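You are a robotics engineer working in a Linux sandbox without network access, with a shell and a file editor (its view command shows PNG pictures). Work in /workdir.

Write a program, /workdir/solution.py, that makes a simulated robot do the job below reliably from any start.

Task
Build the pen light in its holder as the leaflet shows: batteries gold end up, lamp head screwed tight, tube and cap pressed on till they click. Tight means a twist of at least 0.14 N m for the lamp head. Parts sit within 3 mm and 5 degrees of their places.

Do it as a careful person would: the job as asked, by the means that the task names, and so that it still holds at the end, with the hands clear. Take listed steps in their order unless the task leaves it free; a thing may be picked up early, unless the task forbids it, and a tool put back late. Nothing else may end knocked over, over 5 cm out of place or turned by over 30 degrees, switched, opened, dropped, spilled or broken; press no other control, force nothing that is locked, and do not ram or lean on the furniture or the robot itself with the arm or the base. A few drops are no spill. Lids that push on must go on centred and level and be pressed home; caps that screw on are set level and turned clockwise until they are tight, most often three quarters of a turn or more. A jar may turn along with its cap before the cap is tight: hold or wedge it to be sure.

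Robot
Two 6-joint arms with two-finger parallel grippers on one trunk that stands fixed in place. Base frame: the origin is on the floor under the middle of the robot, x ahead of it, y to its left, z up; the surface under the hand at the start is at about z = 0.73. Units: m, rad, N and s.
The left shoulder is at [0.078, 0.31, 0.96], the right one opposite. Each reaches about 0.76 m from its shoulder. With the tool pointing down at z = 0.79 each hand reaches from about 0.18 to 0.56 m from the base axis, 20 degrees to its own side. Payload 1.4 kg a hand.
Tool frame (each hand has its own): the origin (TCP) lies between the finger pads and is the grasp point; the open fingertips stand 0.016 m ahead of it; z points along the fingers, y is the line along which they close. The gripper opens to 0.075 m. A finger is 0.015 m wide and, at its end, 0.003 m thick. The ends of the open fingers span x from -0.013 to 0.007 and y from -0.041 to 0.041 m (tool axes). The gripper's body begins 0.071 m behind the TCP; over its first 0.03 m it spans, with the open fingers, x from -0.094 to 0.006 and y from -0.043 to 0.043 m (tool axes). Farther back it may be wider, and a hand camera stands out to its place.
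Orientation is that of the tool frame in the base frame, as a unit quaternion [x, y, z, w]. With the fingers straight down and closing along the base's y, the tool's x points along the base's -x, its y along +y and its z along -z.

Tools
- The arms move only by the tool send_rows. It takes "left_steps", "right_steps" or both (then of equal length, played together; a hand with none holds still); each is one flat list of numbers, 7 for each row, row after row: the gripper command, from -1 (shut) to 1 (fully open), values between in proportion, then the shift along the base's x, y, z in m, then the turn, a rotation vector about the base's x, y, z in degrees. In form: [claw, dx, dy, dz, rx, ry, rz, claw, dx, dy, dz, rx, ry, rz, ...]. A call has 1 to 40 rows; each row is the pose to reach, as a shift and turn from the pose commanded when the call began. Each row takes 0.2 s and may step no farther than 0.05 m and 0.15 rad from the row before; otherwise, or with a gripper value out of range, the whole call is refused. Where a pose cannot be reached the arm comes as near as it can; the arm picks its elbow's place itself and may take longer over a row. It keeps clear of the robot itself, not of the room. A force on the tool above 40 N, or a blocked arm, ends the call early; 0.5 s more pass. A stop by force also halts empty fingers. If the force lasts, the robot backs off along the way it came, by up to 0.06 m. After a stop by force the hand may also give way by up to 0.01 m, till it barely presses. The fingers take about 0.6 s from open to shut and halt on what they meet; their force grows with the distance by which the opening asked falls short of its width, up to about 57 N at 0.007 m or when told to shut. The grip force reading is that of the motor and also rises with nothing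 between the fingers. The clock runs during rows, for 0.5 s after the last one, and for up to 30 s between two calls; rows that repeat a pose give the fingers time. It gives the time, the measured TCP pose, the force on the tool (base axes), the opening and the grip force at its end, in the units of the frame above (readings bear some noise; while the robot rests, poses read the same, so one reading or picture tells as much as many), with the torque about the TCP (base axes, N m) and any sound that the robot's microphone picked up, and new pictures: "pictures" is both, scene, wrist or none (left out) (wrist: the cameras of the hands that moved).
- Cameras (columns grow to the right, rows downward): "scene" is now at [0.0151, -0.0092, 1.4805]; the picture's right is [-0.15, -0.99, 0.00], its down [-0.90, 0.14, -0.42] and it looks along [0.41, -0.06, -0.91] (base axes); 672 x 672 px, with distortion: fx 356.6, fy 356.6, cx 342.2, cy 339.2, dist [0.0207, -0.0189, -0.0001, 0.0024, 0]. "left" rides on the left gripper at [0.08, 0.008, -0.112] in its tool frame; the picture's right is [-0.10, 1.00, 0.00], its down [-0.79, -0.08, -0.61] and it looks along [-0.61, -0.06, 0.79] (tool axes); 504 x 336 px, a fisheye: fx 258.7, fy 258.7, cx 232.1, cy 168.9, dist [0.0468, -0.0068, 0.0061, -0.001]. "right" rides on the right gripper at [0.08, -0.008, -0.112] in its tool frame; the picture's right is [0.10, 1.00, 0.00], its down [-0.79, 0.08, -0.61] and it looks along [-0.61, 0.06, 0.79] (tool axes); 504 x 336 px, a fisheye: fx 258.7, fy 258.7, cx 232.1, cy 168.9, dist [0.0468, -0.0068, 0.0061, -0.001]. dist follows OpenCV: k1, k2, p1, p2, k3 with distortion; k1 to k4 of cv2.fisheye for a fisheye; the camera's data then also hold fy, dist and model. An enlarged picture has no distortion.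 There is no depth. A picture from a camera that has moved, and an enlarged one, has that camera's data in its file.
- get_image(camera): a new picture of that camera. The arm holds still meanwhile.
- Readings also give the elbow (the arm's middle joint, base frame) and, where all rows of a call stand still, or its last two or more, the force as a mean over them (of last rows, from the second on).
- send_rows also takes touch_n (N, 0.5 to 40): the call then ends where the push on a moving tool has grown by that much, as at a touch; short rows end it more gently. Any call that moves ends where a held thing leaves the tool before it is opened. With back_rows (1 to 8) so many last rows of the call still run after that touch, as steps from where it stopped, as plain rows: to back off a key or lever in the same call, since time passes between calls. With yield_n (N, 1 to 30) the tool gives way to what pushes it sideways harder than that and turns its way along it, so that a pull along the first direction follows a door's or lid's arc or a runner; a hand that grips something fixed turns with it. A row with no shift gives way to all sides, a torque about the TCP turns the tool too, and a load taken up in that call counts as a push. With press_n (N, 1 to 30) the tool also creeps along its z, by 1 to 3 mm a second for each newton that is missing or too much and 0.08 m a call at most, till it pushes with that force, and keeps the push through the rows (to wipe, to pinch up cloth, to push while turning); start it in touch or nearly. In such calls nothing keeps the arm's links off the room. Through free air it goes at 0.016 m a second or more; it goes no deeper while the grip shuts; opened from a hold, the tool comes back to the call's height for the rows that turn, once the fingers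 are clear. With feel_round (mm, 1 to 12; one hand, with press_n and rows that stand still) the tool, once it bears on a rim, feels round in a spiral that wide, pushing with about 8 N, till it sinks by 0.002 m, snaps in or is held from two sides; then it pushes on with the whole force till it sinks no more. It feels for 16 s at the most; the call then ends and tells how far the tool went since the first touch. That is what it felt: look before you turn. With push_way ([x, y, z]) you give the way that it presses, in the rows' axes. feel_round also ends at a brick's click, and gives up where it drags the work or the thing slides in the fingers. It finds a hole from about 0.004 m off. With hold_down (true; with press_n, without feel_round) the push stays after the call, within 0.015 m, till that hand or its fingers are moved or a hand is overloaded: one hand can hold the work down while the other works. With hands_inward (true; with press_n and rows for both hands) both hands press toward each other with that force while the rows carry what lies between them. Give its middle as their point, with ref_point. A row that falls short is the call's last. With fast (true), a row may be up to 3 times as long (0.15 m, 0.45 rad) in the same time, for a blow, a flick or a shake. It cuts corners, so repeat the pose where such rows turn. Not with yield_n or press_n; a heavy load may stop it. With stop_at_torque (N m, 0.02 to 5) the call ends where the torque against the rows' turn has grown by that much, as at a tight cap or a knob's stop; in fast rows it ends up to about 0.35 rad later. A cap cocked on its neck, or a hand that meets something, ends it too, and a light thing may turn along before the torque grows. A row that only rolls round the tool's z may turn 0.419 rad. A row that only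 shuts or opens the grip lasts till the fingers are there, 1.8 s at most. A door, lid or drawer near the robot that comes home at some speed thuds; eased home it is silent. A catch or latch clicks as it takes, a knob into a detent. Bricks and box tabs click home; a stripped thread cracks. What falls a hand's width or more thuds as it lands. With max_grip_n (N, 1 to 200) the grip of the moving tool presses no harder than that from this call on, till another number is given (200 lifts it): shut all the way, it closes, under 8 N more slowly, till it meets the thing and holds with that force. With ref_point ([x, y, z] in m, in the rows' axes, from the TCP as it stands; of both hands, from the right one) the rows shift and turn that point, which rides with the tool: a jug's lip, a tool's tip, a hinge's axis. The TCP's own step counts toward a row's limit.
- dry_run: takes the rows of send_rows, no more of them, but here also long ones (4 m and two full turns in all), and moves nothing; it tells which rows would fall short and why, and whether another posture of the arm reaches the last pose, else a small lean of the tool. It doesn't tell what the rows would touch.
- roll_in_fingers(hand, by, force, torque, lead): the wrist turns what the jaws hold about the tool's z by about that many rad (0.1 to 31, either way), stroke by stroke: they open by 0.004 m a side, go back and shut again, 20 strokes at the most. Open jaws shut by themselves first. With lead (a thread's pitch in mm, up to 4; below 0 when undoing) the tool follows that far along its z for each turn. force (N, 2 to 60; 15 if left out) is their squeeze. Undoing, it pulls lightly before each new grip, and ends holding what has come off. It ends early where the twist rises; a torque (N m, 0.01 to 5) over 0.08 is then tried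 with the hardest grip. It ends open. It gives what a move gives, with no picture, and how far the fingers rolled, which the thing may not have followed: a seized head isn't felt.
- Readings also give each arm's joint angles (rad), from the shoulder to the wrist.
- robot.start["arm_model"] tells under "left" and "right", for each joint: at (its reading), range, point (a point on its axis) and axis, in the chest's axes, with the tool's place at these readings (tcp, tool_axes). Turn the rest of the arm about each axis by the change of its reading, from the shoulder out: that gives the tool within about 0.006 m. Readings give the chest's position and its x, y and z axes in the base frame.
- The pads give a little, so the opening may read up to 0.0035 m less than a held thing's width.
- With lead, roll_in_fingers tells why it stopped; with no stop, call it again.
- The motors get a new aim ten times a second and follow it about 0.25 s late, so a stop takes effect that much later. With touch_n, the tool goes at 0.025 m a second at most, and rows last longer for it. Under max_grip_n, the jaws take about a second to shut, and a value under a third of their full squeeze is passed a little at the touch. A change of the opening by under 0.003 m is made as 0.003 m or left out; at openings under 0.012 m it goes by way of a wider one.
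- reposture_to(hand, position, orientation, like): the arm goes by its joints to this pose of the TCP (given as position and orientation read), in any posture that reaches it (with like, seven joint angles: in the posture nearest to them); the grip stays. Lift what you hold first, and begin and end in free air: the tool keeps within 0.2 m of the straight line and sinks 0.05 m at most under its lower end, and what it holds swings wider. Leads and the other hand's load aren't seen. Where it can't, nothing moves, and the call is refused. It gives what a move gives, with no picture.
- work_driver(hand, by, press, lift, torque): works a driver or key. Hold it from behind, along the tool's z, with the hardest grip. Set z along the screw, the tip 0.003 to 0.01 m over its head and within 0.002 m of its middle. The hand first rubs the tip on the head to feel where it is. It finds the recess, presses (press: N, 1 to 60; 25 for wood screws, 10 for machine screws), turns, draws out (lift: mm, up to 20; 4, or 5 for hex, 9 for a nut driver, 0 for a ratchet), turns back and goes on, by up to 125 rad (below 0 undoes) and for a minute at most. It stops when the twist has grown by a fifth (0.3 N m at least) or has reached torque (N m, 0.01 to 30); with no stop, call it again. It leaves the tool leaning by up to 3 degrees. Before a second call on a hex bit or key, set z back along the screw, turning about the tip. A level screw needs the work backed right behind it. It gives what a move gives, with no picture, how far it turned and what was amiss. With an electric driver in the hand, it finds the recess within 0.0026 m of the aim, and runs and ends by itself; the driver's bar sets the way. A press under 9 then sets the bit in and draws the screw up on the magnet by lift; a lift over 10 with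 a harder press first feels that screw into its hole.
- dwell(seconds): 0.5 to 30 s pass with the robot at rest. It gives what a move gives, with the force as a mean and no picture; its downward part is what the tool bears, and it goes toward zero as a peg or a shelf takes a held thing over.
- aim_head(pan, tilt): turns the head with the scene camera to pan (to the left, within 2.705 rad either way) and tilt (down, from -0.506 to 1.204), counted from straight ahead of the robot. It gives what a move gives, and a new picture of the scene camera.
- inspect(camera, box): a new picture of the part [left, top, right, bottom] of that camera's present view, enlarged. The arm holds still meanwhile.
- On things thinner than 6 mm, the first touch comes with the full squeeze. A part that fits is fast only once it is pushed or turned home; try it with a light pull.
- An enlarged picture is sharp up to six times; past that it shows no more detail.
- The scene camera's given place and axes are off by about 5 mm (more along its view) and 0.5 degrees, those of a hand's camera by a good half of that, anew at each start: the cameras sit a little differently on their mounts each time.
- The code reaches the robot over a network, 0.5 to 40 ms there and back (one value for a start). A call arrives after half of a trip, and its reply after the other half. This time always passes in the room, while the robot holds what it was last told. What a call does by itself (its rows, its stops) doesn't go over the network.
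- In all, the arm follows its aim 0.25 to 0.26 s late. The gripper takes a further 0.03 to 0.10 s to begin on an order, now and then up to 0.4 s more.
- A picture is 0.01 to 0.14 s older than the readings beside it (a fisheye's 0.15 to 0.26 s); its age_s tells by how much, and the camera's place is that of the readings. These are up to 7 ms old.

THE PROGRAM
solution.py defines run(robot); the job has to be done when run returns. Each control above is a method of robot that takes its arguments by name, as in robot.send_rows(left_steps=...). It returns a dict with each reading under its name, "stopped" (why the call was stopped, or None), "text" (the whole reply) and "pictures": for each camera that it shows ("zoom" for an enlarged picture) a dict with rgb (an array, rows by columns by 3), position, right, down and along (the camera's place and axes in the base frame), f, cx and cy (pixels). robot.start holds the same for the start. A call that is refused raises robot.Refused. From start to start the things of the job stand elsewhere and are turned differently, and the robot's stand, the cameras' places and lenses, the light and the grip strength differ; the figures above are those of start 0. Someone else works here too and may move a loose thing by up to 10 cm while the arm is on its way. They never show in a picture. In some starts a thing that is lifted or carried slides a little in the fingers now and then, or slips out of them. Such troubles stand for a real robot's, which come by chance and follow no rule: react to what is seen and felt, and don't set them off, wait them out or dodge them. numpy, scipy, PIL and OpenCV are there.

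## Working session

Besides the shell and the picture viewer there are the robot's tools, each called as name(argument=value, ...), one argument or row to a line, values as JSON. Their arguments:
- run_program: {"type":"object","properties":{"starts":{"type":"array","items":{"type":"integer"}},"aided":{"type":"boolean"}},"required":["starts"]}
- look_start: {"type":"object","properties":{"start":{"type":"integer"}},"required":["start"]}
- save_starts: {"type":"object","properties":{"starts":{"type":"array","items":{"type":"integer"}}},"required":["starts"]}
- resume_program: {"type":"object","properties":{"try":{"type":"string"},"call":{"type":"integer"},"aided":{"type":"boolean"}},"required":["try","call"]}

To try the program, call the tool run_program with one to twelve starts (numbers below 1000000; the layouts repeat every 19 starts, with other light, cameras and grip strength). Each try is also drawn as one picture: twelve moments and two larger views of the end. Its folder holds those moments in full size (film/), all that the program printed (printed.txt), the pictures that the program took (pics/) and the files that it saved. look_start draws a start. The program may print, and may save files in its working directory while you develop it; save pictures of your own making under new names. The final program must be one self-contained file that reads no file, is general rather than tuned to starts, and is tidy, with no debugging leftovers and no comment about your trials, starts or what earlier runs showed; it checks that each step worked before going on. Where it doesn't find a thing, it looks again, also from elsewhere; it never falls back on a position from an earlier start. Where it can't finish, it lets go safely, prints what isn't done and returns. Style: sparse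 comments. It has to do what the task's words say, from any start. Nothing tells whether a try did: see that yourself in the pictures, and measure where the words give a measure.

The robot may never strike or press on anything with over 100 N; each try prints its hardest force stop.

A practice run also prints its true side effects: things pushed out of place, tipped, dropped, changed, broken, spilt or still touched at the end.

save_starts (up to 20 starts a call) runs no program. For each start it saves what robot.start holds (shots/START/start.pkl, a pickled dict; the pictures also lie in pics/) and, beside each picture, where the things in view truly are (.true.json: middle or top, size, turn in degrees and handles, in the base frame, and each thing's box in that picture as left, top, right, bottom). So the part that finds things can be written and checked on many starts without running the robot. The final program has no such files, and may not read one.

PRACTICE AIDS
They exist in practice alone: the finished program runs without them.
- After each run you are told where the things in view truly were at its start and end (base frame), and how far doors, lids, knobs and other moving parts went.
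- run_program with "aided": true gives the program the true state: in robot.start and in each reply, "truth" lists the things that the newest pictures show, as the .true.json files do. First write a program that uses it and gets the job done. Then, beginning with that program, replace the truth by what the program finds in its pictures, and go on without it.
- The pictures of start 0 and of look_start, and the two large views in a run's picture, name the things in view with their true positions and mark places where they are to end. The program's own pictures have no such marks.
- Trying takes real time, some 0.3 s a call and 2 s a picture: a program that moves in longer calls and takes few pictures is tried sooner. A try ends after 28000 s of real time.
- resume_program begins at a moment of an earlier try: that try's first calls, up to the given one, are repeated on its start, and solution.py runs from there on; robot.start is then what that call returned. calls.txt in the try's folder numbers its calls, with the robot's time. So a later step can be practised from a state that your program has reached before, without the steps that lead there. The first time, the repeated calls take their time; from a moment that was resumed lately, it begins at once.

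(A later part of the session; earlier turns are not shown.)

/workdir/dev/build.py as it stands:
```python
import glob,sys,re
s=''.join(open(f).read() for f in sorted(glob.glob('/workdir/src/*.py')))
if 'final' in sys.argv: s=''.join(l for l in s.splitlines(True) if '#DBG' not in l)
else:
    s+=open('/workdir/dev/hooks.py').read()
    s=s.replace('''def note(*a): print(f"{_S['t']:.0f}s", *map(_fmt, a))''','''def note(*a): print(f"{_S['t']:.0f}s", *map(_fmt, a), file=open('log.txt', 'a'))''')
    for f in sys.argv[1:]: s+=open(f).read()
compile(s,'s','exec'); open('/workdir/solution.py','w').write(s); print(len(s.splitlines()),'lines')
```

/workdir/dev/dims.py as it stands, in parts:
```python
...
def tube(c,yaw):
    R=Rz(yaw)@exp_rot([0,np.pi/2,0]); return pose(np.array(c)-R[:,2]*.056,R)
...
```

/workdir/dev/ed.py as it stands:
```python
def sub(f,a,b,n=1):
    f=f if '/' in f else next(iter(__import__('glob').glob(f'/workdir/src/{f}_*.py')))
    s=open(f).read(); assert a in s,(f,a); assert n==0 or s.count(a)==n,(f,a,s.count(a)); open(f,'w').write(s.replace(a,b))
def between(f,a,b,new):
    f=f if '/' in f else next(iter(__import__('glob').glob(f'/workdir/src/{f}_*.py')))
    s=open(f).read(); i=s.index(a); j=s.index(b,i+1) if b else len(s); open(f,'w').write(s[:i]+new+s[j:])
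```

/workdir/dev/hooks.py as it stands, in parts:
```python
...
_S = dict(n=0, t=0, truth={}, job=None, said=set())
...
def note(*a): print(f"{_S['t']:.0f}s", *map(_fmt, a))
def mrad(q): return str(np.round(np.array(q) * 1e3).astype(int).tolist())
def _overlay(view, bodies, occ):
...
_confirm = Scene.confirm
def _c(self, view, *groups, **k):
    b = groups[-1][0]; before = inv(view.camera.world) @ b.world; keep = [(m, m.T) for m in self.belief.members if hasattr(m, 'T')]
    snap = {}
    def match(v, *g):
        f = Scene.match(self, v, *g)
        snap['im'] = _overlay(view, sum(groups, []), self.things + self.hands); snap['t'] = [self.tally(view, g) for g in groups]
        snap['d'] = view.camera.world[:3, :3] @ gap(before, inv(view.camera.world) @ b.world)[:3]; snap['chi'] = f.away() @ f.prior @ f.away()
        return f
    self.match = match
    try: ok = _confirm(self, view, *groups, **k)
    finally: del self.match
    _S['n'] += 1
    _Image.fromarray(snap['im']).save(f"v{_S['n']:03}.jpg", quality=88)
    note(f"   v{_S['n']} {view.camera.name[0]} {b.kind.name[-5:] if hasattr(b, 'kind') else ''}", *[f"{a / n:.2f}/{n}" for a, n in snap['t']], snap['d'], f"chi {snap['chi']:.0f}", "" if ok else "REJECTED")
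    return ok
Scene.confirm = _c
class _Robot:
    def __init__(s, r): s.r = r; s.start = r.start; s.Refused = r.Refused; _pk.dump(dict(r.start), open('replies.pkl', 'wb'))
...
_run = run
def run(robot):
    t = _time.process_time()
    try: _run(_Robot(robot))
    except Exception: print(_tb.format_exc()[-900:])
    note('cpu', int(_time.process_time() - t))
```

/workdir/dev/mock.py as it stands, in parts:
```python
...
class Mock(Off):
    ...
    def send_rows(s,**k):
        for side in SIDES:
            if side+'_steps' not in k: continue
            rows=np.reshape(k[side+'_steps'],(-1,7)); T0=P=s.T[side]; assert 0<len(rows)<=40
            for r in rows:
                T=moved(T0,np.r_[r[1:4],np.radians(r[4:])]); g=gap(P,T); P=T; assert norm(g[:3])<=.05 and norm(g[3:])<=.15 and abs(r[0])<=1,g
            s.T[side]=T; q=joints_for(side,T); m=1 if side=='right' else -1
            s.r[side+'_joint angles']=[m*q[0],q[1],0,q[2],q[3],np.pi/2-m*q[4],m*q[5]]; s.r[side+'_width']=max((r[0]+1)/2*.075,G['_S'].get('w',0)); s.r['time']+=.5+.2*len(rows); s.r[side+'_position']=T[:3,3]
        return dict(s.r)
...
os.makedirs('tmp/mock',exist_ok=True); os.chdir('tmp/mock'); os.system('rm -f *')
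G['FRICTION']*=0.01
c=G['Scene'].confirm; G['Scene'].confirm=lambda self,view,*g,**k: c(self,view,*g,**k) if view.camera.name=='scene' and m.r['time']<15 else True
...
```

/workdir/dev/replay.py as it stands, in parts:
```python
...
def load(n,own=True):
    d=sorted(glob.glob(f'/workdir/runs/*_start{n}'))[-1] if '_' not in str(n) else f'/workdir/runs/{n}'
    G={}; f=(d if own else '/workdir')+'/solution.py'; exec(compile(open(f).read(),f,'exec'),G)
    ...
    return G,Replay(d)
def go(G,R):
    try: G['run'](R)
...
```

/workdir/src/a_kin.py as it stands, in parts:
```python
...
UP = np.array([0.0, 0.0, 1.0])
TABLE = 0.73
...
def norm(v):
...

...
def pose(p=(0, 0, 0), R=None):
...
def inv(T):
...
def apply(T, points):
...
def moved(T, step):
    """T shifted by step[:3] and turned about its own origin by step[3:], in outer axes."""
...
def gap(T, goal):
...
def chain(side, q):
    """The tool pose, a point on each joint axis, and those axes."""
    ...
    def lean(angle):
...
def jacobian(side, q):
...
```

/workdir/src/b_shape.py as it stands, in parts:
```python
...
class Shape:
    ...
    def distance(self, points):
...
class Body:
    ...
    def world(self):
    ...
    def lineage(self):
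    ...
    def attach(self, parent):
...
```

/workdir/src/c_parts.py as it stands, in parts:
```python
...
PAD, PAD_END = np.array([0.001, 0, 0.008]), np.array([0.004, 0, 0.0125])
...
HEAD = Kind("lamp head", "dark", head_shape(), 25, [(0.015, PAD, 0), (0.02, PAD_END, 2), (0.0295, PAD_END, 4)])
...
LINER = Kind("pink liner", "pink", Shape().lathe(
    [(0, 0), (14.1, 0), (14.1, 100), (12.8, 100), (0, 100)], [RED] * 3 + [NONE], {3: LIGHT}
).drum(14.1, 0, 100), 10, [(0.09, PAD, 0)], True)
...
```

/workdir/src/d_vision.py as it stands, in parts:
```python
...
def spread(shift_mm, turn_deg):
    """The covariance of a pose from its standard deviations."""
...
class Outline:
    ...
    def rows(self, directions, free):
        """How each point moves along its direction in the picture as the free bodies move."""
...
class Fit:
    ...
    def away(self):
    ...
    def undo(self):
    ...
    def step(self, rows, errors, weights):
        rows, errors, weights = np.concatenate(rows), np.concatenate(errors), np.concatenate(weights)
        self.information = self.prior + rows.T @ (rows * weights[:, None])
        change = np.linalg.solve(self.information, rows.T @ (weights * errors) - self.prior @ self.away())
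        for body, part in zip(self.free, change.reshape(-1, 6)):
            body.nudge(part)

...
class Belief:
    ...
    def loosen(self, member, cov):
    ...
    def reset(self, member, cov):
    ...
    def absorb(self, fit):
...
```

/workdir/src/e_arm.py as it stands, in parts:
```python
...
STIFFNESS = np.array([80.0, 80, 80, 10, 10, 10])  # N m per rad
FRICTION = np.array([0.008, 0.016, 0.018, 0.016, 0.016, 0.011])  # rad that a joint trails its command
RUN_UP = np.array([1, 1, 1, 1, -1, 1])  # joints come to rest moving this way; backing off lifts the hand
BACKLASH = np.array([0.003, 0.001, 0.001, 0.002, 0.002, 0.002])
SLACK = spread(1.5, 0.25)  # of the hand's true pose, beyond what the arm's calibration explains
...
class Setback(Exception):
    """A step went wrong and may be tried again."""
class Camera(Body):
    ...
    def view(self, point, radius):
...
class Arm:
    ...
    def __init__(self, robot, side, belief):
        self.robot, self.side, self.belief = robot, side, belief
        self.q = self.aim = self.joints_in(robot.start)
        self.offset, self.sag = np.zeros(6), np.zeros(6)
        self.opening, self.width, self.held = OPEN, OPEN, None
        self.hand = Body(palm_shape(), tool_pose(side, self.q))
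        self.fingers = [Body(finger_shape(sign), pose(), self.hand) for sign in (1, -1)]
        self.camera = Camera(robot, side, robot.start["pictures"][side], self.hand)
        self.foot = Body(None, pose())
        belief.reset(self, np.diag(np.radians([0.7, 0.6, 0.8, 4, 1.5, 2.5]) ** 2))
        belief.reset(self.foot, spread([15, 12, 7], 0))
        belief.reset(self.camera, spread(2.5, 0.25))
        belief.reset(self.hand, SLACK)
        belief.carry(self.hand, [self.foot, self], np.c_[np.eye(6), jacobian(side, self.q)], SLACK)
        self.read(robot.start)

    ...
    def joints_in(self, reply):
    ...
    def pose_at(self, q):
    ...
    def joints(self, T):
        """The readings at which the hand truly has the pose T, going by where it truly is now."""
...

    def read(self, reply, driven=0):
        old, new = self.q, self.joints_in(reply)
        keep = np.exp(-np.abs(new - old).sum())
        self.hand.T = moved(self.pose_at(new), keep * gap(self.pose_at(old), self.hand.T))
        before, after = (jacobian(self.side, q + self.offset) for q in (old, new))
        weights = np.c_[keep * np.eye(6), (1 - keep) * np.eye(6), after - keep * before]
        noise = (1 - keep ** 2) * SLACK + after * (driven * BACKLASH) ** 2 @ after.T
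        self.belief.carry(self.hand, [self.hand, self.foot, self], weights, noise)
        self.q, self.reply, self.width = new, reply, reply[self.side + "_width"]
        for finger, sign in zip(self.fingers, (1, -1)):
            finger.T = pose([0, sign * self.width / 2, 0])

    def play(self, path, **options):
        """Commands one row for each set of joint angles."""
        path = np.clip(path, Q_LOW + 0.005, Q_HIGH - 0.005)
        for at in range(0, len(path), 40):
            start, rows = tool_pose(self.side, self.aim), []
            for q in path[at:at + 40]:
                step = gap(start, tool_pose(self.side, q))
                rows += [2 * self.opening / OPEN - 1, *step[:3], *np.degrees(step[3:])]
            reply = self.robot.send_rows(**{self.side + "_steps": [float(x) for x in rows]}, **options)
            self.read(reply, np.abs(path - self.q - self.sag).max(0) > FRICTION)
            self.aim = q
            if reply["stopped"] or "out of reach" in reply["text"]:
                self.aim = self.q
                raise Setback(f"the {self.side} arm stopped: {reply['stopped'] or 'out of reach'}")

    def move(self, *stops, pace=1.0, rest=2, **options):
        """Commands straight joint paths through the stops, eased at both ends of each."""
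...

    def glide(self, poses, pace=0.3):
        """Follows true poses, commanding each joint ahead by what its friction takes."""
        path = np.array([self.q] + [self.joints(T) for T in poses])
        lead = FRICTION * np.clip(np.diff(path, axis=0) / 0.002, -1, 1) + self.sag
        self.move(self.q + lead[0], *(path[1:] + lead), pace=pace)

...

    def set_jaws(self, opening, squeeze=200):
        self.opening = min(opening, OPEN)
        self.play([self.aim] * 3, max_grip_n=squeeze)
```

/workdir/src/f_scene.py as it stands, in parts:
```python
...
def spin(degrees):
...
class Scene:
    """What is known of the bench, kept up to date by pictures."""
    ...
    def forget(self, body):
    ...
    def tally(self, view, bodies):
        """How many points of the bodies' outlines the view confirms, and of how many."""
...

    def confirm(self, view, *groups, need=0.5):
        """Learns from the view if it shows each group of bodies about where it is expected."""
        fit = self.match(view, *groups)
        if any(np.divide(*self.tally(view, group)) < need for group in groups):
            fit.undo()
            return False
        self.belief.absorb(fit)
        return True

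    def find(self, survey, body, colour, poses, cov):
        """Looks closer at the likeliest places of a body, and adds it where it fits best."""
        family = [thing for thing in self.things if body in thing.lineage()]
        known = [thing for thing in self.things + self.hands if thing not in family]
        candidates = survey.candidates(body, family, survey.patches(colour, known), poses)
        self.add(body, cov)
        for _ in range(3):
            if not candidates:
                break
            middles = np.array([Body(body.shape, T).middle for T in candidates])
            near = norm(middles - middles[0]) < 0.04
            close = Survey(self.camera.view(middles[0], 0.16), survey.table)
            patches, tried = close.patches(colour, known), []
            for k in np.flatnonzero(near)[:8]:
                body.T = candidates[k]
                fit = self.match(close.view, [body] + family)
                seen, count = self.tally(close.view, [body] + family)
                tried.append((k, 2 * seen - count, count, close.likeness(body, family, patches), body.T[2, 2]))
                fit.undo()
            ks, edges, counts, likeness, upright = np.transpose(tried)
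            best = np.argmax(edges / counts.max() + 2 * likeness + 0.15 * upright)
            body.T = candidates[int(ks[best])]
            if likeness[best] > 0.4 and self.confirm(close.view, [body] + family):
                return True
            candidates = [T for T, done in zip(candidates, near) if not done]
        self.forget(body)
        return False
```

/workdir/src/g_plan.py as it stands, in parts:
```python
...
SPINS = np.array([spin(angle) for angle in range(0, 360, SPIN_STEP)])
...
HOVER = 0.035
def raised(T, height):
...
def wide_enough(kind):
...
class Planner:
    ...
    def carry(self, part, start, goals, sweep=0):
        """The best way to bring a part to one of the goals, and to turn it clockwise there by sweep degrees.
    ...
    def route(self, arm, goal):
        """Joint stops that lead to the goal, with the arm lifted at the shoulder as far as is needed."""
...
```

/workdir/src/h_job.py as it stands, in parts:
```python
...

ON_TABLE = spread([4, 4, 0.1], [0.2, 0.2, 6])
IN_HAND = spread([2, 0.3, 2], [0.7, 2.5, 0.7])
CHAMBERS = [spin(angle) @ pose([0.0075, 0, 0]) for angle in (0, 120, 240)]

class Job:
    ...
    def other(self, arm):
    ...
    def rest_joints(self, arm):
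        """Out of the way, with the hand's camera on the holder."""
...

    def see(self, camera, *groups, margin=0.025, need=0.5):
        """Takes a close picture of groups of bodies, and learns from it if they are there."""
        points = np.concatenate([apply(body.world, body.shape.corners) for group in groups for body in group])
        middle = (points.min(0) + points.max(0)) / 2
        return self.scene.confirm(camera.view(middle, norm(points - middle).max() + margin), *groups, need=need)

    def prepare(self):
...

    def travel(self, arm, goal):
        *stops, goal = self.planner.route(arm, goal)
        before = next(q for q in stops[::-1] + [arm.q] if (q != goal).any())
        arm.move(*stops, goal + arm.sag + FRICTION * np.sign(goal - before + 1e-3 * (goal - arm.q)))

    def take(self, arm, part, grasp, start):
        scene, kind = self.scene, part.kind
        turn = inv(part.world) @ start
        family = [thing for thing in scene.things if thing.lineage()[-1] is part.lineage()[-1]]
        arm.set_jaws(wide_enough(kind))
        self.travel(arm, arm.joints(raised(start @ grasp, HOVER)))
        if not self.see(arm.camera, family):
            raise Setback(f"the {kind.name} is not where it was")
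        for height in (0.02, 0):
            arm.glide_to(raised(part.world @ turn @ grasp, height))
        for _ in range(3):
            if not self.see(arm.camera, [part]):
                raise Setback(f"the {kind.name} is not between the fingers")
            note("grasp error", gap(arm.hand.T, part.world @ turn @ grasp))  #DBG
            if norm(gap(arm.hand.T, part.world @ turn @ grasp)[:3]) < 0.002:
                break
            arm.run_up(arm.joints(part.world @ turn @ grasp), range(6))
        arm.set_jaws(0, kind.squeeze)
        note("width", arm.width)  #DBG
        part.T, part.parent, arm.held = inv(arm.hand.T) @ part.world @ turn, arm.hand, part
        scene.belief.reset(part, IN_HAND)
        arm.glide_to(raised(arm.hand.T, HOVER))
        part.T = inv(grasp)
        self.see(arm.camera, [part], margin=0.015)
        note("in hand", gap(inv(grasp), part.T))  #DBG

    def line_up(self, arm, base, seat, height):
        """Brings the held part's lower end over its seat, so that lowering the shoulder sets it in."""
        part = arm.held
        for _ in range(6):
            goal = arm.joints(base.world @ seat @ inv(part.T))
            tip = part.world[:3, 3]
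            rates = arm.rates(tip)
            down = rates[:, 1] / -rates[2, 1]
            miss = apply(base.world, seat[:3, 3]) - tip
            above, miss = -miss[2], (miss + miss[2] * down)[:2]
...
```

```bash
cd /workdir && cat > tmp/t.py <<'E'
exec(open('/workdir/dev/replay.py').read())
G,R=load('018_start0'); A=G['Arm']; play=A.play
def p(s,path,**k):
    P=G['hand_points'](s.width); d=[(LINER.shape.distance(apply(s.pose_at(q),P)-[.33,-.195,TABLE]).min(),i) for i,q in enumerate(path)]
    if min(d)[0]<.03: print(G['_S']['t'],len(path),min(d))
    play(s,path,**k)
A.play=p; go(G,R)
E
python3 tmp/t.py 2>&1 | grep -v '^ ' | head; ls runs/018_start0/film; python3 -c "
from PIL import Image
im=Image.open('runs/018_start0/film.png'); print(im.size); im.thumbnail((1400,1400)); im.save('tmp/a.png')"
```

```text
23.4 7 (np.float64(0.025731212119453367), 4)
25.6 6 (np.float64(0.02296294249691632), 3)
27.3 8 (np.float64(0.019048632542628355), 5)
29.5 8 (np.float64(0.02128436904329717), 5)
31.7 3 (np.float64(0.021275569917891535), 0)
33.9 11 (np.float64(0.02315440083052596), 0)
))
Setback: the right arm stopped: stopped in row 10 (right hand): the held thing left the tool; the commanded pose is now the measured one

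00_0s.png
01_10s.png
02_30s.png
03_42s.png
04_55s.png
05_75s.png
06_88s.png
07_107s.png
08_120s.png
09_137s.png
10_166s.png
11_175s.png
(1280, 1000)
```

View /workdir/tmp/a.png

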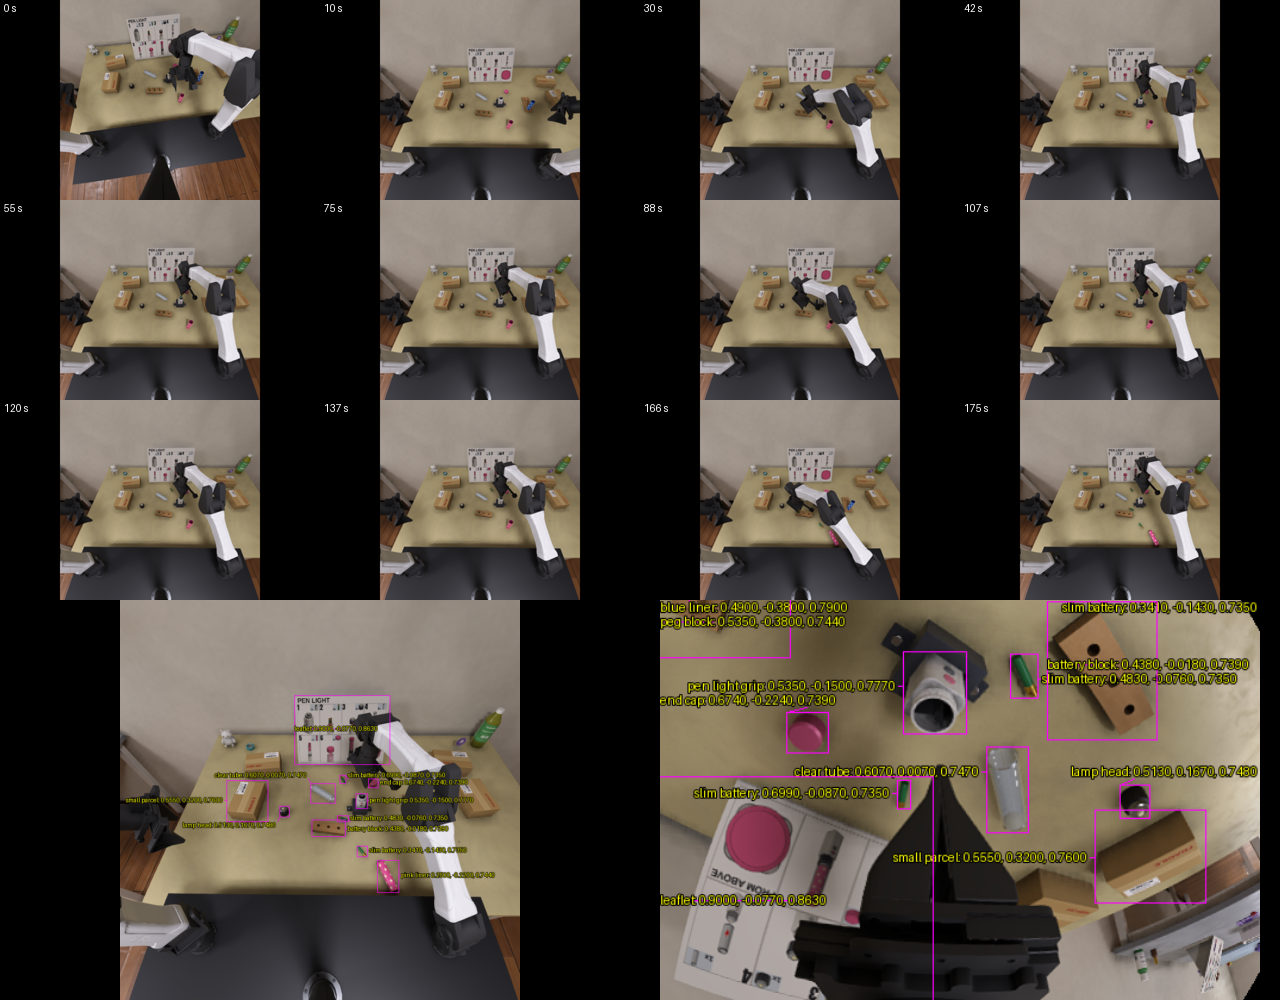

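```bash
cd /workdir && python3 - <<'E'
exec(open('dev/ed.py').read())
between('e','FRICTION = ','BACKLASH','''FRICTION = np.array([0.008, 0.022, 0.022, 0.021, 0.016, 0.016])  # rad that a joint trails its command
''')
sub('e','self.offset, self.sag = np.zeros(6), np.zeros(6)','self.offset, self.sag, self.friction = np.zeros(6), np.zeros(6), FRICTION')
sub('e','''        old, new = self.q, self.joints_in(reply)
''','''        old, new = self.q, self.joints_in(reply)
        new = np.where(driven | (np.abs(new - old) > 0.0035), new, old)  # an idle joint only rattles
''')
sub('e','def read(self, reply, driven=0)','def read(self, reply, driven=False)')
sub('e','.max(0) > FRICTION)','.max(0) > 0.8 * self.friction)')
between('e','    def glide(self','    def set_jaws','''    def follow(self, *goals, pace=1.0, **options):
        """Takes the joints through the goals, commanding each ahead by what its friction takes."""
        path = np.array([self.q, *goals])
        ways = np.clip(np.diff(path, axis=0) / 0.001, -1, 1)
        leads = self.sag + self.friction * ways
        self.move(self.q + leads[0], *(path[1:] + leads), pace=pace, **options)
        return ways[-1]

    def sweep(self, *goals):
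        """Follows a path through free air, and learns the friction from where the joints stop."""
        way = self.follow(*goals).astype(int)
        short = np.clip(goals[-1] - self.q, -0.01, 0.01)
        self.sag = self.sag + 0.15 * short * way ** 2
        self.friction = np.clip(self.friction + 0.15 * short * way, 0.6 * FRICTION, 1.6 * FRICTION)

    def glide(self, T, **options):
        """Moves the hand straight to a true pose."""
        step = gap(self.hand.T, T)
        count = int(norm(step[:3]) / 0.008) + 1
        self.follow(*(self.joints(moved(self.hand.T, step * (k + 1) / count)) for k in range(count)),
                    pace=0.5, **options)

    def settle(self, goal, joints):
        """Rocks the commands of some joints ever less about their goal, so that friction leaves them there."""
        chosen = np.isin(np.arange(6), joints)
        middle = np.where(chosen, goal, self.q) + self.sag
        swing = chosen * self.friction * [1, 1, -1, 1, -1, 1]
        self.play([(self.aim + middle) / 2, middle,
                   *(middle + swing * size * (-1) ** k for k, size in enumerate(np.linspace(1.8, 0.8, 14))),
                   middle, middle])
        self.sag = self.sag + 0.4 * chosen * np.clip(goal - self.q, -0.01, 0.01)

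    def lower(self, depth, force=3):
        """Sinks by the shoulder joint alone, till the hand meets that force. Gives the depth not reached."""
        level = self.hand.T[2, 3] - depth
        rate = -self.rates(self.hand.T[:3, 3])[2, 1]
        aim = self.q + self.sag
        aim[1] += 0.9 * self.friction[1]
        limit = self.sag[1] + 1.2 * self.friction[1] + force * rate / STIFFNESS[1]
        for _ in range(8):
            if depth < 0.001 or aim[1] - self.q[1] > limit:
                break
            before, aim = aim, aim + [0, max(depth / rate, 0.003), 0, 0, 0, 0]
            self.move(before, *np.linspace(before, aim, 4)[1:])
            depth = self.hand.T[2, 3] - level
        return depth

''')
between('h','    def travel(','def run(','''    def travel(self, arm, goal):
        stops = self.planner.route(arm, goal)
        arm.sweep(*(q for q, before in zip(stops, [arm.q] + stops) if (q != before).any()))

    def approach(self, arm, goal, tip):
        """For a point of the tool frame: its height over its goal, and by how much lowering would miss it."""
        here = apply(arm.hand.T, tip)
        rates = arm.rates(here)
        level = (np.eye(3) - np.outer(rates[:, 1] / rates[2, 1], UP))[:2]
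        way = apply(goal, tip) - here
        return -way[2], level @ way, level @ rates

    def trim(self, arm, goal, tip, within):
        """Corrects the aim with the wrist joints. True if there was nothing to correct."""
        for count in range(4):
            height, miss, rates = self.approach(arm, goal, tip)
            note("  miss", miss, "above", height, "lean", round(np.degrees(norm(gap(arm.hand.T, goal)[3:5])), 1))  #DBG
            if norm(miss) < within:
                return count == 0
            change = np.clip(np.linalg.solve(rates[:, 3:5], miss), -0.04, 0.04)
            needed = norm((rates[:, 3:5] * change).T) > 0.45 * within
            arm.settle(arm.q + [0, 0, 0, *change, 0], np.array([3, 4])[needed])
        return False

    def take(self, arm, part, grasp, start):
        scene, kind = self.scene, part.kind
        turn = inv(part.world) @ start
        family = [thing for thing in scene.things if thing.lineage()[-1] is part.lineage()[-1]]
        arm.set_jaws(wide_enough(kind))
        self.travel(arm, arm.joints(raised(start @ grasp, HOVER)))
        if not self.see(arm.camera, family):
            raise Setback(f"the {kind.name} is not where it was")
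        arm.glide(raised(part.world @ turn @ grasp, 0.025))
        arm.glide(self.over(arm, part.world @ turn @ grasp, 0.006))
        if not self.see(arm.camera, [part]):
            raise Setback(f"the {kind.name} is not between the fingers")
        goal = part.world @ turn @ grasp
        self.trim(arm, goal, PAD, 0.001)
        arm.lower(self.approach(arm, goal, PAD)[0])
        note("grasp error", gap(arm.hand.T, goal))  #DBG
        arm.set_jaws(0, kind.squeeze)
        note("width", arm.width)  #DBG
        slip = gap(inv(grasp), inv(arm.hand.T) @ part.world @ turn) * [1, 0, 1, 0, 1, 0]
        part.T, part.parent, arm.held = moved(inv(grasp), slip), arm.hand, part
        scene.belief.reset(part, IN_HAND)
        arm.glide(raised(arm.hand.T, HOVER))
        self.see(arm.camera, [part], margin=0.015)
        note("in hand", gap(inv(grasp), part.T))  #DBG

    def over(self, arm, goal, height):
        """The pose from which lowering the shoulder by that height leads to the goal."""
        q = arm.joints(goal)
        twist = jacobian(arm.side, q + arm.offset)[:, 1]
        return moved(goal, twist * height / twist[2])

    def line_up(self, arm, base, seat):
        """Brings the held part just over its seat, aimed so that lowering the shoulder sets it in."""
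        part = arm.held

        def look():
            for camera in (arm.camera, self.other(arm).camera):
                self.see(camera, [part], [base], margin=0.01)
            return base.world @ seat @ inv(part.T)

        self.travel(arm, arm.joints(self.over(arm, base.world @ seat @ inv(part.T), 0.025)))
        goal = look()
        arm.settle(arm.joints(goal), [0, 2, 3, 4, 5])
        arm.lower(self.approach(arm, goal, part.T[:3, 3])[0] - 0.007)
        for _ in range(4):
            goal = look()
            if self.trim(arm, goal, part.T[:3, 3], 0.0004):
                break
        return self.approach(arm, goal, part.T[:3, 3])[0]

    def load(self, battery, chamber):
        scene = self.scene
        goals = raised(self.grip.world @ chamber, -0.018) @ SPINS
        _, arm, grasp, start, goal = self.planner.carry(battery, battery.world, goals)
        seat = raised(inv(self.grip.world) @ goal, 0.0165)
        self.take(arm, battery, grasp, start)
        height = self.line_up(arm, self.grip, seat)
        arm.lower(height + 0.006)
        note("entered", gap(self.grip.world @ seat, battery.world))  #DBG
        self.see(arm.camera, [battery], [self.grip], margin=0.01)
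        arm.glide(raised(self.grip.world @ seat, -0.02) @ inv(battery.T))
        note("down", gap(self.grip.world @ seat, battery.world), mrad(arm.friction), mrad(arm.sag))  #DBG
        arm.set_jaws(0.02)
        arm.held = None
        scene.forget(battery)
        arm.glide(raised(arm.hand.T, 0.02))
        self.travel(arm, self.rest_joints(arm))
        self.see(scene.camera, [self.grip])


''')
E
sed -i "s/^G\['FRICTION'\]\*=0.01/G['FRICTION']*=0.02/" dev/mock.py; python3 dev/build.py && python3 dev/mock.py
```

```text
1262 lines
111s down [-0.0 -0.0 -20.1 0.0 -0.0 -0.0] [0, 0, 0, 0, 0, 0] [0, 0, 0, 0, 0, 0]
119s cpu 7
```

run_program(
  starts=[1,3],
)

```text
start 1: the program ran to its end; ended at 265 s after 136 calls; force stops 0; side effects: none; picture: runs/021_start1/film.png
truly, at the start (base frame, m): slim battery middle [0.383, 0.116, 0.757], turned -73.0 degrees; slim battery middle [0.394, 0.077, 0.757], turned -73.0 degrees; slim battery middle [0.406, 0.039, 0.757], turned -73.0 degrees; pink liner middle [0.563, -0.323, 0.78], turned 175.0 degrees; lamp head middle [0.523, 0.13, 0.748], turned -32.0 degrees; clear tube middle [0.548, -0.12, 0.747], turned -70.0 degrees; end cap middle [0.399, -0.115, 0.739], turned -66.0 degrees; battery block middle [0.394, 0.077, 0.739], turned -73.0 degrees; blue liner middle [0.49, -0.23, 0.79], turned -90.0 degrees; small parcel middle [0.575, -0.48, 0.76], turned 7.0 degrees; pen light grip middle [0.535, 0.0, 0.777], turned -90.0 degrees; peg block middle [0.535, -0.23, 0.744], turned -90.0 degrees
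truly, at the end (base frame, m): slim battery middle [0.53, -0.007, 0.803], turned -95.0 degrees; slim battery middle [0.531, 0.007, 0.803], turned -69.0 degrees; slim battery middle [0.663, -0.001, 0.735], turned -11.0 degrees; pink liner middle [0.563, -0.323, 0.78], turned 175.0 degrees; lamp head middle [0.523, 0.13, 0.748], turned -32.0 degrees; clear tube middle [0.548, -0.12, 0.747], turned -70.0 degrees; end cap middle [0.399, -0.115, 0.739], turned -66.0 degrees; blue liner middle [0.49, -0.23, 0.79], turned -90.0 degrees; small parcel middle [0.555, 0.47, 0.76], turned -6.0 degrees; small parcel middle [0.575, -0.48, 0.76], turned 7.0 degrees; peg block middle [0.535, -0.23, 0.744], turned -90.0 degrees; battery block middle [0.393, 0.075, 0.739], turned -73.0 degrees

start 3: the program ran to its end; ended at 205 s after 117 calls; force stops 0; side effects: none; picture: runs/021_start3/film.png
truly, at the start (base frame, m): slim battery middle [0.572, 0.236, 0.757], turned -89.0 degrees; slim battery middle [0.573, 0.196, 0.757], turned -89.0 degrees; slim battery middle [0.573, 0.156, 0.757], turned -89.0 degrees; pink liner middle [0.479, -0.014, 0.78], turned -27.0 degrees; lamp head middle [0.503, 0.329, 0.748], turned 38.0 degrees; clear tube middle [0.657, 0.064, 0.747], turned -73.0 degrees; end cap middle [0.474, 0.166, 0.739], turned -147.0 degrees; blue liner middle [0.54, -0.23, 0.79], turned -90.0 degrees; small parcel middle [0.625, -0.48, 0.76], turned 7.0 degrees; peg block middle [0.585, -0.23, 0.744], turned -90.0 degrees; battery block middle [0.573, 0.196, 0.739], turned -89.0 degrees
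truly, at the end (base frame, m): slim battery middle [0.581, -0.007, 0.803], turned -114.0 degrees; slim battery middle [0.58, 0.006, 0.803], turned -128.0 degrees; slim battery middle [0.592, 0.001, 0.803], turned -129.0 degrees; pink liner middle [0.479, -0.014, 0.78], turned -27.0 degrees; lamp head middle [0.503, 0.329, 0.748], turned 38.0 degrees; clear tube middle [0.657, 0.064, 0.747], turned -73.0 degrees; end cap middle [0.474, 0.166, 0.739], turned -147.0 degrees; blue liner middle [0.54, -0.23, 0.79], turned -90.0 degrees; small parcel middle [0.605, 0.47, 0.76], turned -6.0 degrees; small parcel middle [0.625, -0.48, 0.76], turned 7.0 degrees; battery block middle [0.569, 0.197, 0.739], turned -90.0 degrees; peg block middle [0.585, -0.23, 0.744], turned -90.0 degrees
```

```bash
cd /workdir && dev/l 1 | tail -n +11 | head -42; dev/l 3 | grep -E 'grasp|entered|down|REJ|TEXT'
```

```text
23s    v11 l ttery 0.98/304 [2.9 10.7 -5.0] chi 4 
27s    v12 l ttery 0.90/78 [0.4 -0.4 -0.4] chi 0 
27s   miss [2.5 -1.7] above 4.8mm lean 0.40
31s   miss [1.1 -0.7] above 5.7mm lean 0.90
35s   miss [1.1 -0.7] above 5.7mm lean 0.90
39s   miss [0.8 -0.5] above 5.9mm lean 1.00
41s grasp error [0.6 -0.3 -0.7 0.2 0.3 0.2]
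43s width 9.5mm
46s    v13 l ttery 1.00/76 [1.7 -1.5 -0.1] chi 2 
46s in hand [-1.7 -0.1 2.1 0.2 -1.4 -0.1]
49s    v14 l  0.51/75 0.99/141 [0.5 3.6 3.4] chi 4 
49s    v15 r  0.81/54 0.99/141 [-0.2 -0.2 0.2] chi 2 
55s    v16 l  0.47/75 0.95/131 [-1.0 -1.3 0.0] chi 1 REJECTED
55s    v17 r  0.76/54 0.98/141 [0.1 0.0 -0.1] chi 1 
55s   miss [-0.5 1.5] above 7.4mm lean 1.00
60s   miss [0.5 0.7] above 6.9mm lean 0.70
64s   miss [0.2 0.3] above 6.9mm lean 0.70
64s    v18 l  0.44/75 0.95/129 [-0.5 -1.1 0.7] chi 2 REJECTED
64s    v19 r  0.83/54 0.97/140 [0.0 0.0 -0.1] chi 1 
64s   miss [0.1 0.6] above 6.9mm lean 0.90
68s   miss [0.1 0.6] above 6.9mm lean 0.90
72s   miss [0.5 0.3] above 6.7mm lean 0.80
76s   miss [0.1 -0.4] above 6.7mm lean 0.80
76s    v20 l  0.47/75 0.96/128 [-0.1 -1.2 0.8] chi 2 REJECTED
76s    v21 r  0.85/54 0.97/139 [0.0 0.0 -0.0] chi 0 
76s   miss [0.1 -0.4] above 6.6mm lean 0.90
82s entered [2.3 -1.1 1.8 0.0 -0.7 -0.1]
82s    v22 l  0.76/49 0.98/127 [-0.3 -1.0 0.7] chi 5 
84s down [11.3 -3.5 1.3 -1.3 -2.6 0.4] [8, 22, 22, 21, 15, 16] [1, 0, -2, -5, 4, -2]
94s    v23 s  0.97/157 [-0.1 -0.2 -0.1] chi 3 
104s    v24 r ttery 0.98/267 [-4.7 3.9 1.3] chi 2 
108s    v25 r ttery 0.97/78 [-0.4 1.1 0.1] chi 1 
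108s   miss [0.4 2.1] above 5.8mm lean 0.50
112s   miss [0.1 0.4] above 6.4mm lean 1.00
116s grasp error [-0.5 -0.3 0.0 -0.5 0.1 -0.1]
118s width 9.7mm
120s    v26 r ttery 0.94/72 [1.3 1.3 -0.1] chi 1 
120s in hand [-3.0 -0.0 -1.0 0.3 -1.0 -0.2]
124s    v27 r  0.97/72 0.99/141 [0.3 -2.4 -1.1] chi 2 
124s    v28 l  0.92/38 0.97/139 [2.1 0.5 1.0] chi 2 
133s    v29 r  1.00/72 0.93/125 [-0.1 -0.8 -0.0] chi 1 
133s    v30 l  0.94/49 0.98/125 [0.3 -0.4 -0.1] chi 1 
40s grasp error [0.8 0.1 0.6 -0.3 0.4 -0.2]
60s entered [-1.3 0.7 -5.9 0.2 0.3 -0.1]
61s down [0.0 -0.2 -19.5 -0.1 -0.4 -0.0] [8, 23, 22, 21, 16, 15] [0, 1, -1, -3, 3, 0]
90s grasp error [0.4 -0.4 1.6 0.1 0.3 0.1]
99s    v24 r  0.26/53 0.65/139 [-0.1 0.1 0.0] chi 14 REJECTED
106s    v26 r  0.30/53 0.76/127 [0.0 0.1 -0.0] chi 2 REJECTED
115s    v28 r  0.13/53 0.74/127 [0.0 0.1 -0.0] chi 1 REJECTED
128s    v30 r  0.23/53 0.77/127 [0.0 0.1 -0.0] chi 1 REJECTED
131s entered [0.9 -0.3 -5.3 0.1 -0.1 0.1]
133s down [2.5 2.0 -18.7 -0.1 -0.3 0.3] [8, 22, 21, 20, 18, 14] [0, 1, -1, -7, 4, -1]
154s grasp error [0.3 0.2 -0.6 -0.1 0.3 0.1]
193s entered [-0.1 -0.0 -5.7 0.5 -0.1 -0.3]
195s down [0.1 0.9 -22.9 0.1 0.2 0.3] [8, 21, 20, 18, 17, 14] [1, 2, -7, -3, 6, -1]
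```

```bash
cd /workdir && dev/m 1 13 14 15 22 23 3:23 3:24 3:26; dev/l 3 | sed -n '/v21/,/v25/p'
```

```text
81s    v21 l ttery 0.79/78 [0.7 -0.3 -0.2] chi 1 
81s   miss [-0.5 -0.9] above 7.8mm lean 1.50
85s   miss [-0.3 -0.2] above 7.8mm lean 1.50
90s grasp error [0.4 -0.4 1.6 0.1 0.3 0.1]
92s width 9.4mm
95s    v22 l ttery 0.93/75 [1.0 -0.0 -1.0] chi 1 
95s in hand [-1.2 0.1 0.5 0.0 1.4 -0.0]
99s    v23 l  0.99/75 0.93/142 [0.5 -0.3 0.9] chi 1 
99s    v24 r  0.26/53 0.65/139 [-0.1 0.1 0.0] chi 14 REJECTED
106s    v25 l  1.00/75 0.95/127 [-0.2 0.3 0.0] chi 1 
```

View /workdir/tmp/a.png

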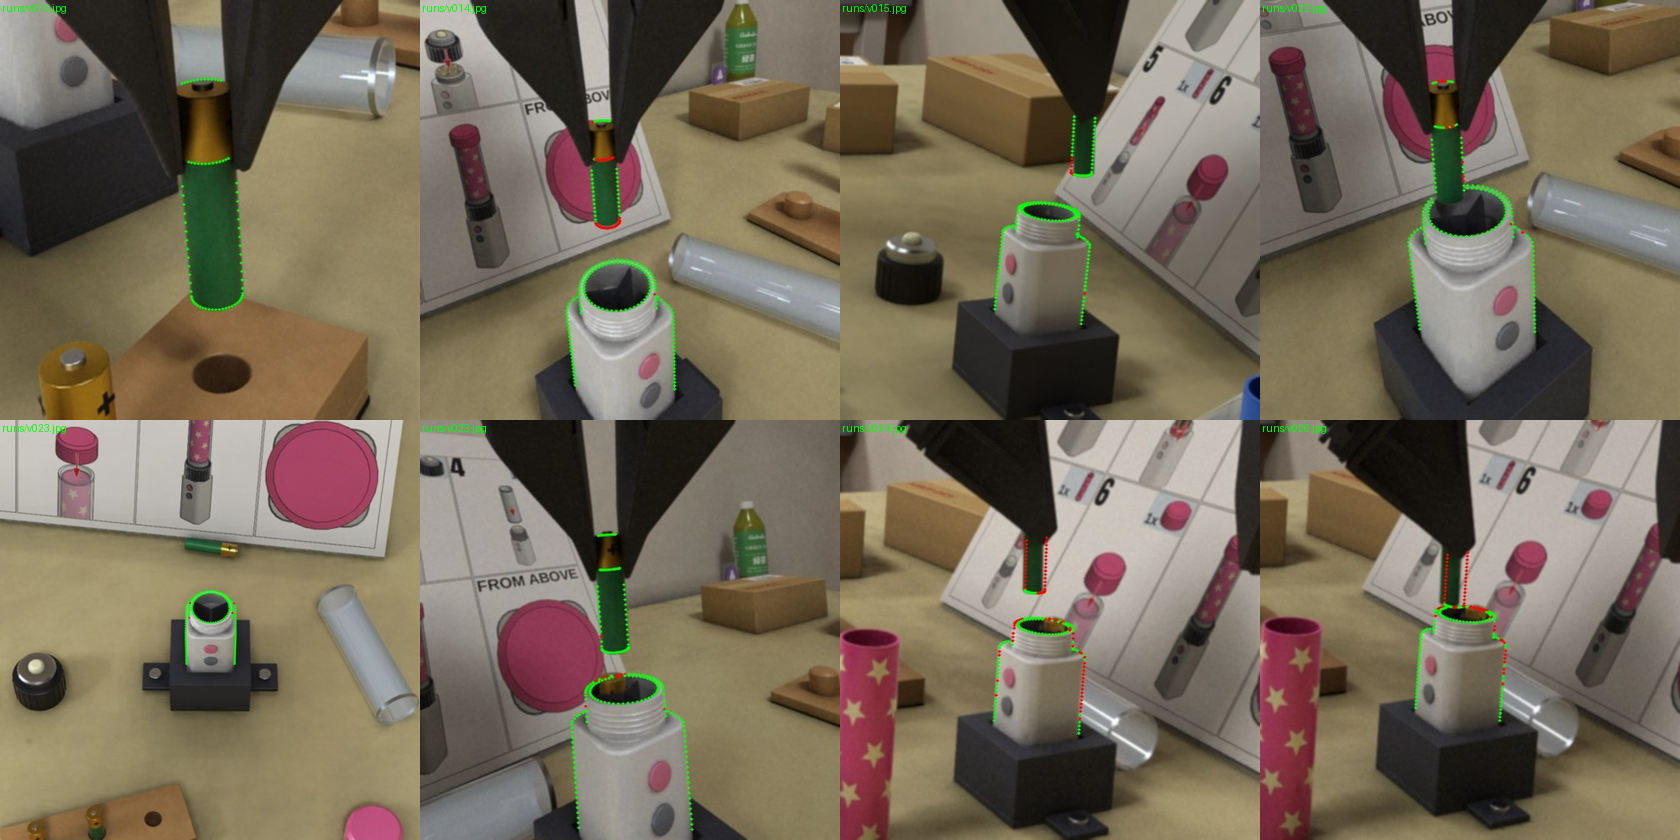

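```bash
cd /workdir && python3 - <<'E'
exec(open('dev/ed.py').read())
between('f','    def confirm(','    def find(','''    def confirm(self, view, *groups, need=0.55):
        """Learns from the view if it shows each group of bodies about where it is expected."""
        belief, bodies = self.belief, sum(groups, [])
        links = [link for body in bodies + [view.camera] for link in body.lineage()]
        shaky = [(arm.hand, spread(0.3, 0.07)) for arm in self.arms if arm.hand in links]
        shaky += [(arm.held, IN_HAND / 50) for arm in self.arms if arm.held in links]
        settled, best = belief.cov, None
        for doubt in (1, 200):
            belief.cov = settled.copy()
            for body, cov in shaky:
                belief.loosen(body, doubt * cov)
            fit = self.match(view, *groups)
            support = min(np.divide(*self.tally(view, group)) for group in groups)
            if support >= need:
                best, need = (fit, fit.away(), belief.cov), support + 0.06
            fit.undo()
            if support > 0.85 or not shaky:
                break
        belief.cov = settled
        if best:
            fit, change, belief.cov = best
            fit.shift(change)
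            belief.absorb(fit)
        return best is not None

''')
sub('f','FLIP = ','''ON_TABLE = spread([4, 4, 0.1], [0.2, 0.2, 6])
IN_HAND = spread([2, 0.3, 2], [0.7, 2.5, 0.7])
FLIP = ''')
sub('d','''        change = np.linalg.solve(self.information, rows.T @ (weights * errors) - self.prior @ self.away())
''','''        self.shift(np.linalg.solve(self.information, rows.T @ (weights * errors) - self.prior @ self.away()))

    def shift(self, change):
''')
between('dev/hooks.py','def _c(','Scene.confirm = _c','''def _c(self, view, *groups, **k):
    b = groups[-1][0]; before = inv(view.camera.world) @ b.world; snap = {'n': 0}
    def shot():
        snap['im'] = _overlay(view, sum(groups, []), self.things + self.hands); snap['t'] = [self.tally(view, g) for g in groups]
        snap['d'] = view.camera.world[:3, :3] @ gap(before, inv(view.camera.world) @ b.world)[:3]
    def match(v, *g):
        f = Scene.match(self, v, *g); shot(); snap['n'] += 1
        return f
    self.match = match
    try: ok = _confirm(self, view, *groups, **k)
    finally: del self.match
    if ok: shot()
    _S['n'] += 1; a = groups[0][0]
    _Image.fromarray(snap['im']).save(f"v{_S['n']:03}.jpg", quality=88)
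    note(f"   v{_S['n']} {view.camera.name[0]} {a.kind.name[-4:] if hasattr(a, 'kind') else ''}", *[f"{a / n:.2f}/{n}" for a, n in snap['t']], snap['d'], '*' * (snap['n'] - 1), "" if ok else "REJECTED")
    return ok
''')
sub('e','''    def set_jaws''','''    def lean(self, q, point, force):
        """How far the commands must lie beyond the joints to bear straight down at a point of the tool."""
        T, points, axes = chain(self.side, q + self.offset)
        return -force * np.cross(axes, apply(T, point) - points)[:, 2] / STIFFNESS

    def set_jaws''')
sub('e','def follow(self, *goals, pace=1.0, **options):','def follow(self, *goals, force=0, **options):')
sub('e','''        leads = self.sag + self.friction * ways
        self.move(self.q + leads[0], *(path[1:] + leads), pace=pace, **options)''','''        leads = self.sag + self.friction * ways + [self.lean(q, PAD, force) for q in goals]
        self.move(self.q + leads[0], *(path[1:] + leads), **options)''')
sub('h','''ON_TABLE = spread([4, 4, 0.1], [0.2, 0.2, 6])
IN_HAND = spread([2, 0.3, 2], [0.7, 2.5, 0.7])
''','')
sub('h','margin=0.025, need=0.5','margin=0.025, need=0.55')
sub('h','''    def take(self, arm, part, grasp, start):
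''','''    def reach(self, arm, part, grasp, start):
''')
sub('h','''        arm.set_jaws(0, kind.squeeze)
''','''        return turn

    def take(self, arm, part, grasp, start):
        scene, kind = self.scene, part.kind
        turn = self.reach(arm, part, grasp, start)
        arm.set_jaws(0, kind.squeeze)
''')
sub('h','''        goal = look()
        arm.settle''','''        self.scene.belief.loosen(part, IN_HAND / 4)
        goal = look()
        arm.settle''')
sub('h','self.see(camera, [part], [base], margin=0.01)','self.scene.confirm(camera.view(apply(base.world, seat[:3, 3]), 0.055 + part.kind.height / 2), [part], base.lineage()[:2])')
between('h','    def load(',None,'''    def bring(self, part, base, seat, depth, sweep=0):
        cost, arm, grasp, start, goal = self.planner.carry(part, part.world, raised(base.world @ seat, -depth) @ SPINS, sweep)
        note("PLAN", part.kind.name, arm.side, float(cost), round(np.degrees(np.arctan2(grasp[0, 2], -grasp[2, 2]))))  #DBG
        seat = inv(base.world) @ raised(goal, depth)
        self.take(arm, part, grasp, start)
        return arm, seat, self.line_up(arm, base, seat)

    def let_go(self, arm, base, seat=None):
        part = arm.held
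        arm.move(arm.q + arm.sag)
        part.attach(base)
        note("left at", gap(pose(), part.T)[:3], part.T[:2, 2] / 1000 * 57.3)  #DBG
        arm.set_jaws(2 * part.kind.radius + 0.012)
        arm.held = None
        if seat is not None:
            part.T = seat
        self.scene.belief.reset(part, spread([0.5, 0.5, 2], [1, 1, 0]))
        arm.set_jaws(wide_enough(part.kind))
        arm.glide(raised(arm.hand.T, HOVER))
        self.travel(arm, self.rest_joints(arm))
        for each in self.scene.arms:
            self.see(each.camera, [part], [base])
        note("seen at", gap(pose(), part.T)[:3], part.T[:2, 2] / 1000 * 57.3)  #DBG

    def load(self, battery, chamber):
        arm, seat, height = self.bring(battery, self.grip, raised(chamber, -0.0015), 0.0165)
        arm.lower(height + 0.006)
        note("entered", gap(self.grip.world @ seat, battery.world))  #DBG
        arm.glide(raised(self.grip.world @ seat, -0.02) @ inv(battery.T))
        self.let_go(arm, self.grip, raised(chamber, -0.04))

    def stroke(self, arm, degrees, **options):
        axis = pose(self.grip.world[:3, 3])
        poses = [axis @ spin(a) @ inv(axis) @ arm.hand.T for a in np.linspace(0, degrees, int(abs(degrees) / 3) + 1)[1:]]
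        before = arm.hand.T
        try:
            way = arm.follow(*map(arm.joints, poses), **options)
        except Setback:
            way = 0
        w = np.linalg.solve(jacobian(arm.side, arm.q + arm.offset).T, STIFFNESS * (arm.aim - arm.q - arm.sag - arm.friction * way))  #DBG
        note("stroke", gap(before, arm.hand.T)[5] * 57.3, gap(poses[-1], arm.hand.T), w.round(2).tolist(), arm.reply[arm.side + "_ft_torque"], arm.reply[arm.side + "_grasp_force"])  #DBG

    def screw(self):
        head, grip = self.head, self.grip
        arm, seat, height = self.bring(head, grip, pose(), 0.012, 60)
        arm.lower(height + 0.004)
        note("entered", gap(grip.world @ seat, head.world))  #DBG
        arm.glide(raised(grip.world @ seat, -0.01) @ inv(head.T))
        note("down", gap(grip.world @ seat, head.world))  #DBG
        arm.set_jaws(0, 12)
        self.stroke(arm, -60, force=4, stop_at_torque=0.3)
        self.let_go(arm, grip)
        cost, arm, grasp, _, start = self.planner.carry(head, head.world, head.world @ SPINS, 90)
        self.reach(arm, head, grasp, start)
        home = arm.hand.T
        for k in range(14):
            arm.set_jaws(0, 10 if k < 10 else 10 * (k - 8))
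            self.stroke(arm, -90, force=3, **({"stop_at_torque": 0.25} if k < 10 else {}))
            arm.move(arm.q + arm.sag)
            arm.set_jaws(wide_enough(HEAD))
            self.stroke(arm, np.degrees(gap(arm.hand.T, home)[5]) + 3)
            arm.glide(home)
            self.scene.belief.loosen(head, spread([0.1, 0.1, 1], [0.3, 0.3, 0]))
            self.scene.belief.loosen(grip, spread([0.5, 0.5, 0.1], [0.5, 0.5, 2]))
            self.see(arm.camera, [head], [grip])
            note("head at", head.T[:3, 3], head.T[:2, 2] / 1000 * 57.3)  #DBG
        arm.glide(raised(arm.hand.T, HOVER))
        self.travel(arm, self.rest_joints(arm))

    def press(self, part, base, level, depth):
        arm, seat, height = self.bring(part, base, pose(level * UP), depth)
        arm.lower(height + 0.003)
        note("entered", gap(base.world @ seat, part.world))  #DBG
        arm.set_jaws(0, 40)
        for force in (4, 8, 12, 16, 20, 24, 28, 32):
            arm.move(arm.q + arm.sag + arm.lean(arm.q, part.T[:3, 3], force), pace=0.5)
            note("pressed", force, gap(base.world @ seat, part.world), arm.reply[arm.side + "_ft_force"])  #DBG
            if "click" in arm.reply["text"]:
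                break
        self.let_go(arm, base)

    def insert_liner(self):
        arm, seat, height = self.bring(self.liner, self.tube, pose(0.112 * UP), 0.07)
        arm.lower(height + 0.006)
        note("entered", gap(self.tube.world @ seat, self.liner.world))  #DBG
        arm.glide(self.tube.world @ raised(seat, -0.07) @ inv(self.liner.T))
        self.let_go(arm, self.tube, pose(0.009 * UP))


def run(robot):
    job = Job(robot)
    job.prepare()
    for battery, chamber in zip(job.batteries, CHAMBERS):
        job.load(battery, chamber)
    job.screw()
    job.press(job.tube, job.head, 0.031, 0.008)
    job.insert_liner()
    job.press(job.cap, job.tube, 0.112, 0.016)
''')
E
sed -i "s/s.r\[side+'_position'\]=T\[:3,3\]/s.r[side+'_position']=T[:3,3]/" dev/mock.py; python3 dev/build.py && python3 dev/mock.py 1
```

```text
1365 lines
523s seen at [-36.7 -252.6 -441.0] [42.1 26.3]
523s cpu 14
Traceback (most recent call last):
  File "/workdir/solution.py", line 1363, in run
    try: _run(_Robot(robot))
         ~~~~^^^^^^^^^^^^^^^
  File "/workdir/solution.py", line 1304, in run
    job.insert_liner()
    ~~~~~~~~~~~~~~~~^^
  File "/workdir/solution.py", line 1290, in insert_liner
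    arm, seat, height = self.bring(self.liner, self.tube, pose(0.112 * UP), 0.07)
                        ~~~~~~~~~~^^^^^^^^^^^^^^^^^^^^^^^^^^^^^^^^^^^^^^^^^^^^^^^
  File "/workdir/solution.py", line 1209, in bring
    cost, arm, grasp, start, goal = self.planner.carry(part, part.world, raised(base.world @ seat, -depth) @ SPINS, sweep)
    ^^^^^^^^^^^^^^^^^^^^^^^^^^^^^
TypeError: cannot unpack non-iterable NoneType object
```

```bash
cd /workdir && python3 - <<'E'
exec(open('dev/ed.py').read())
sub('h','''            if "click" in arm.reply["text"]:''','''            if "click" in arm.reply["text"] or norm(gap(base.world @ seat, part.world)[:2]) > 0.006:''')
E
python3 dev/build.py
```

```text
1365 lines
```

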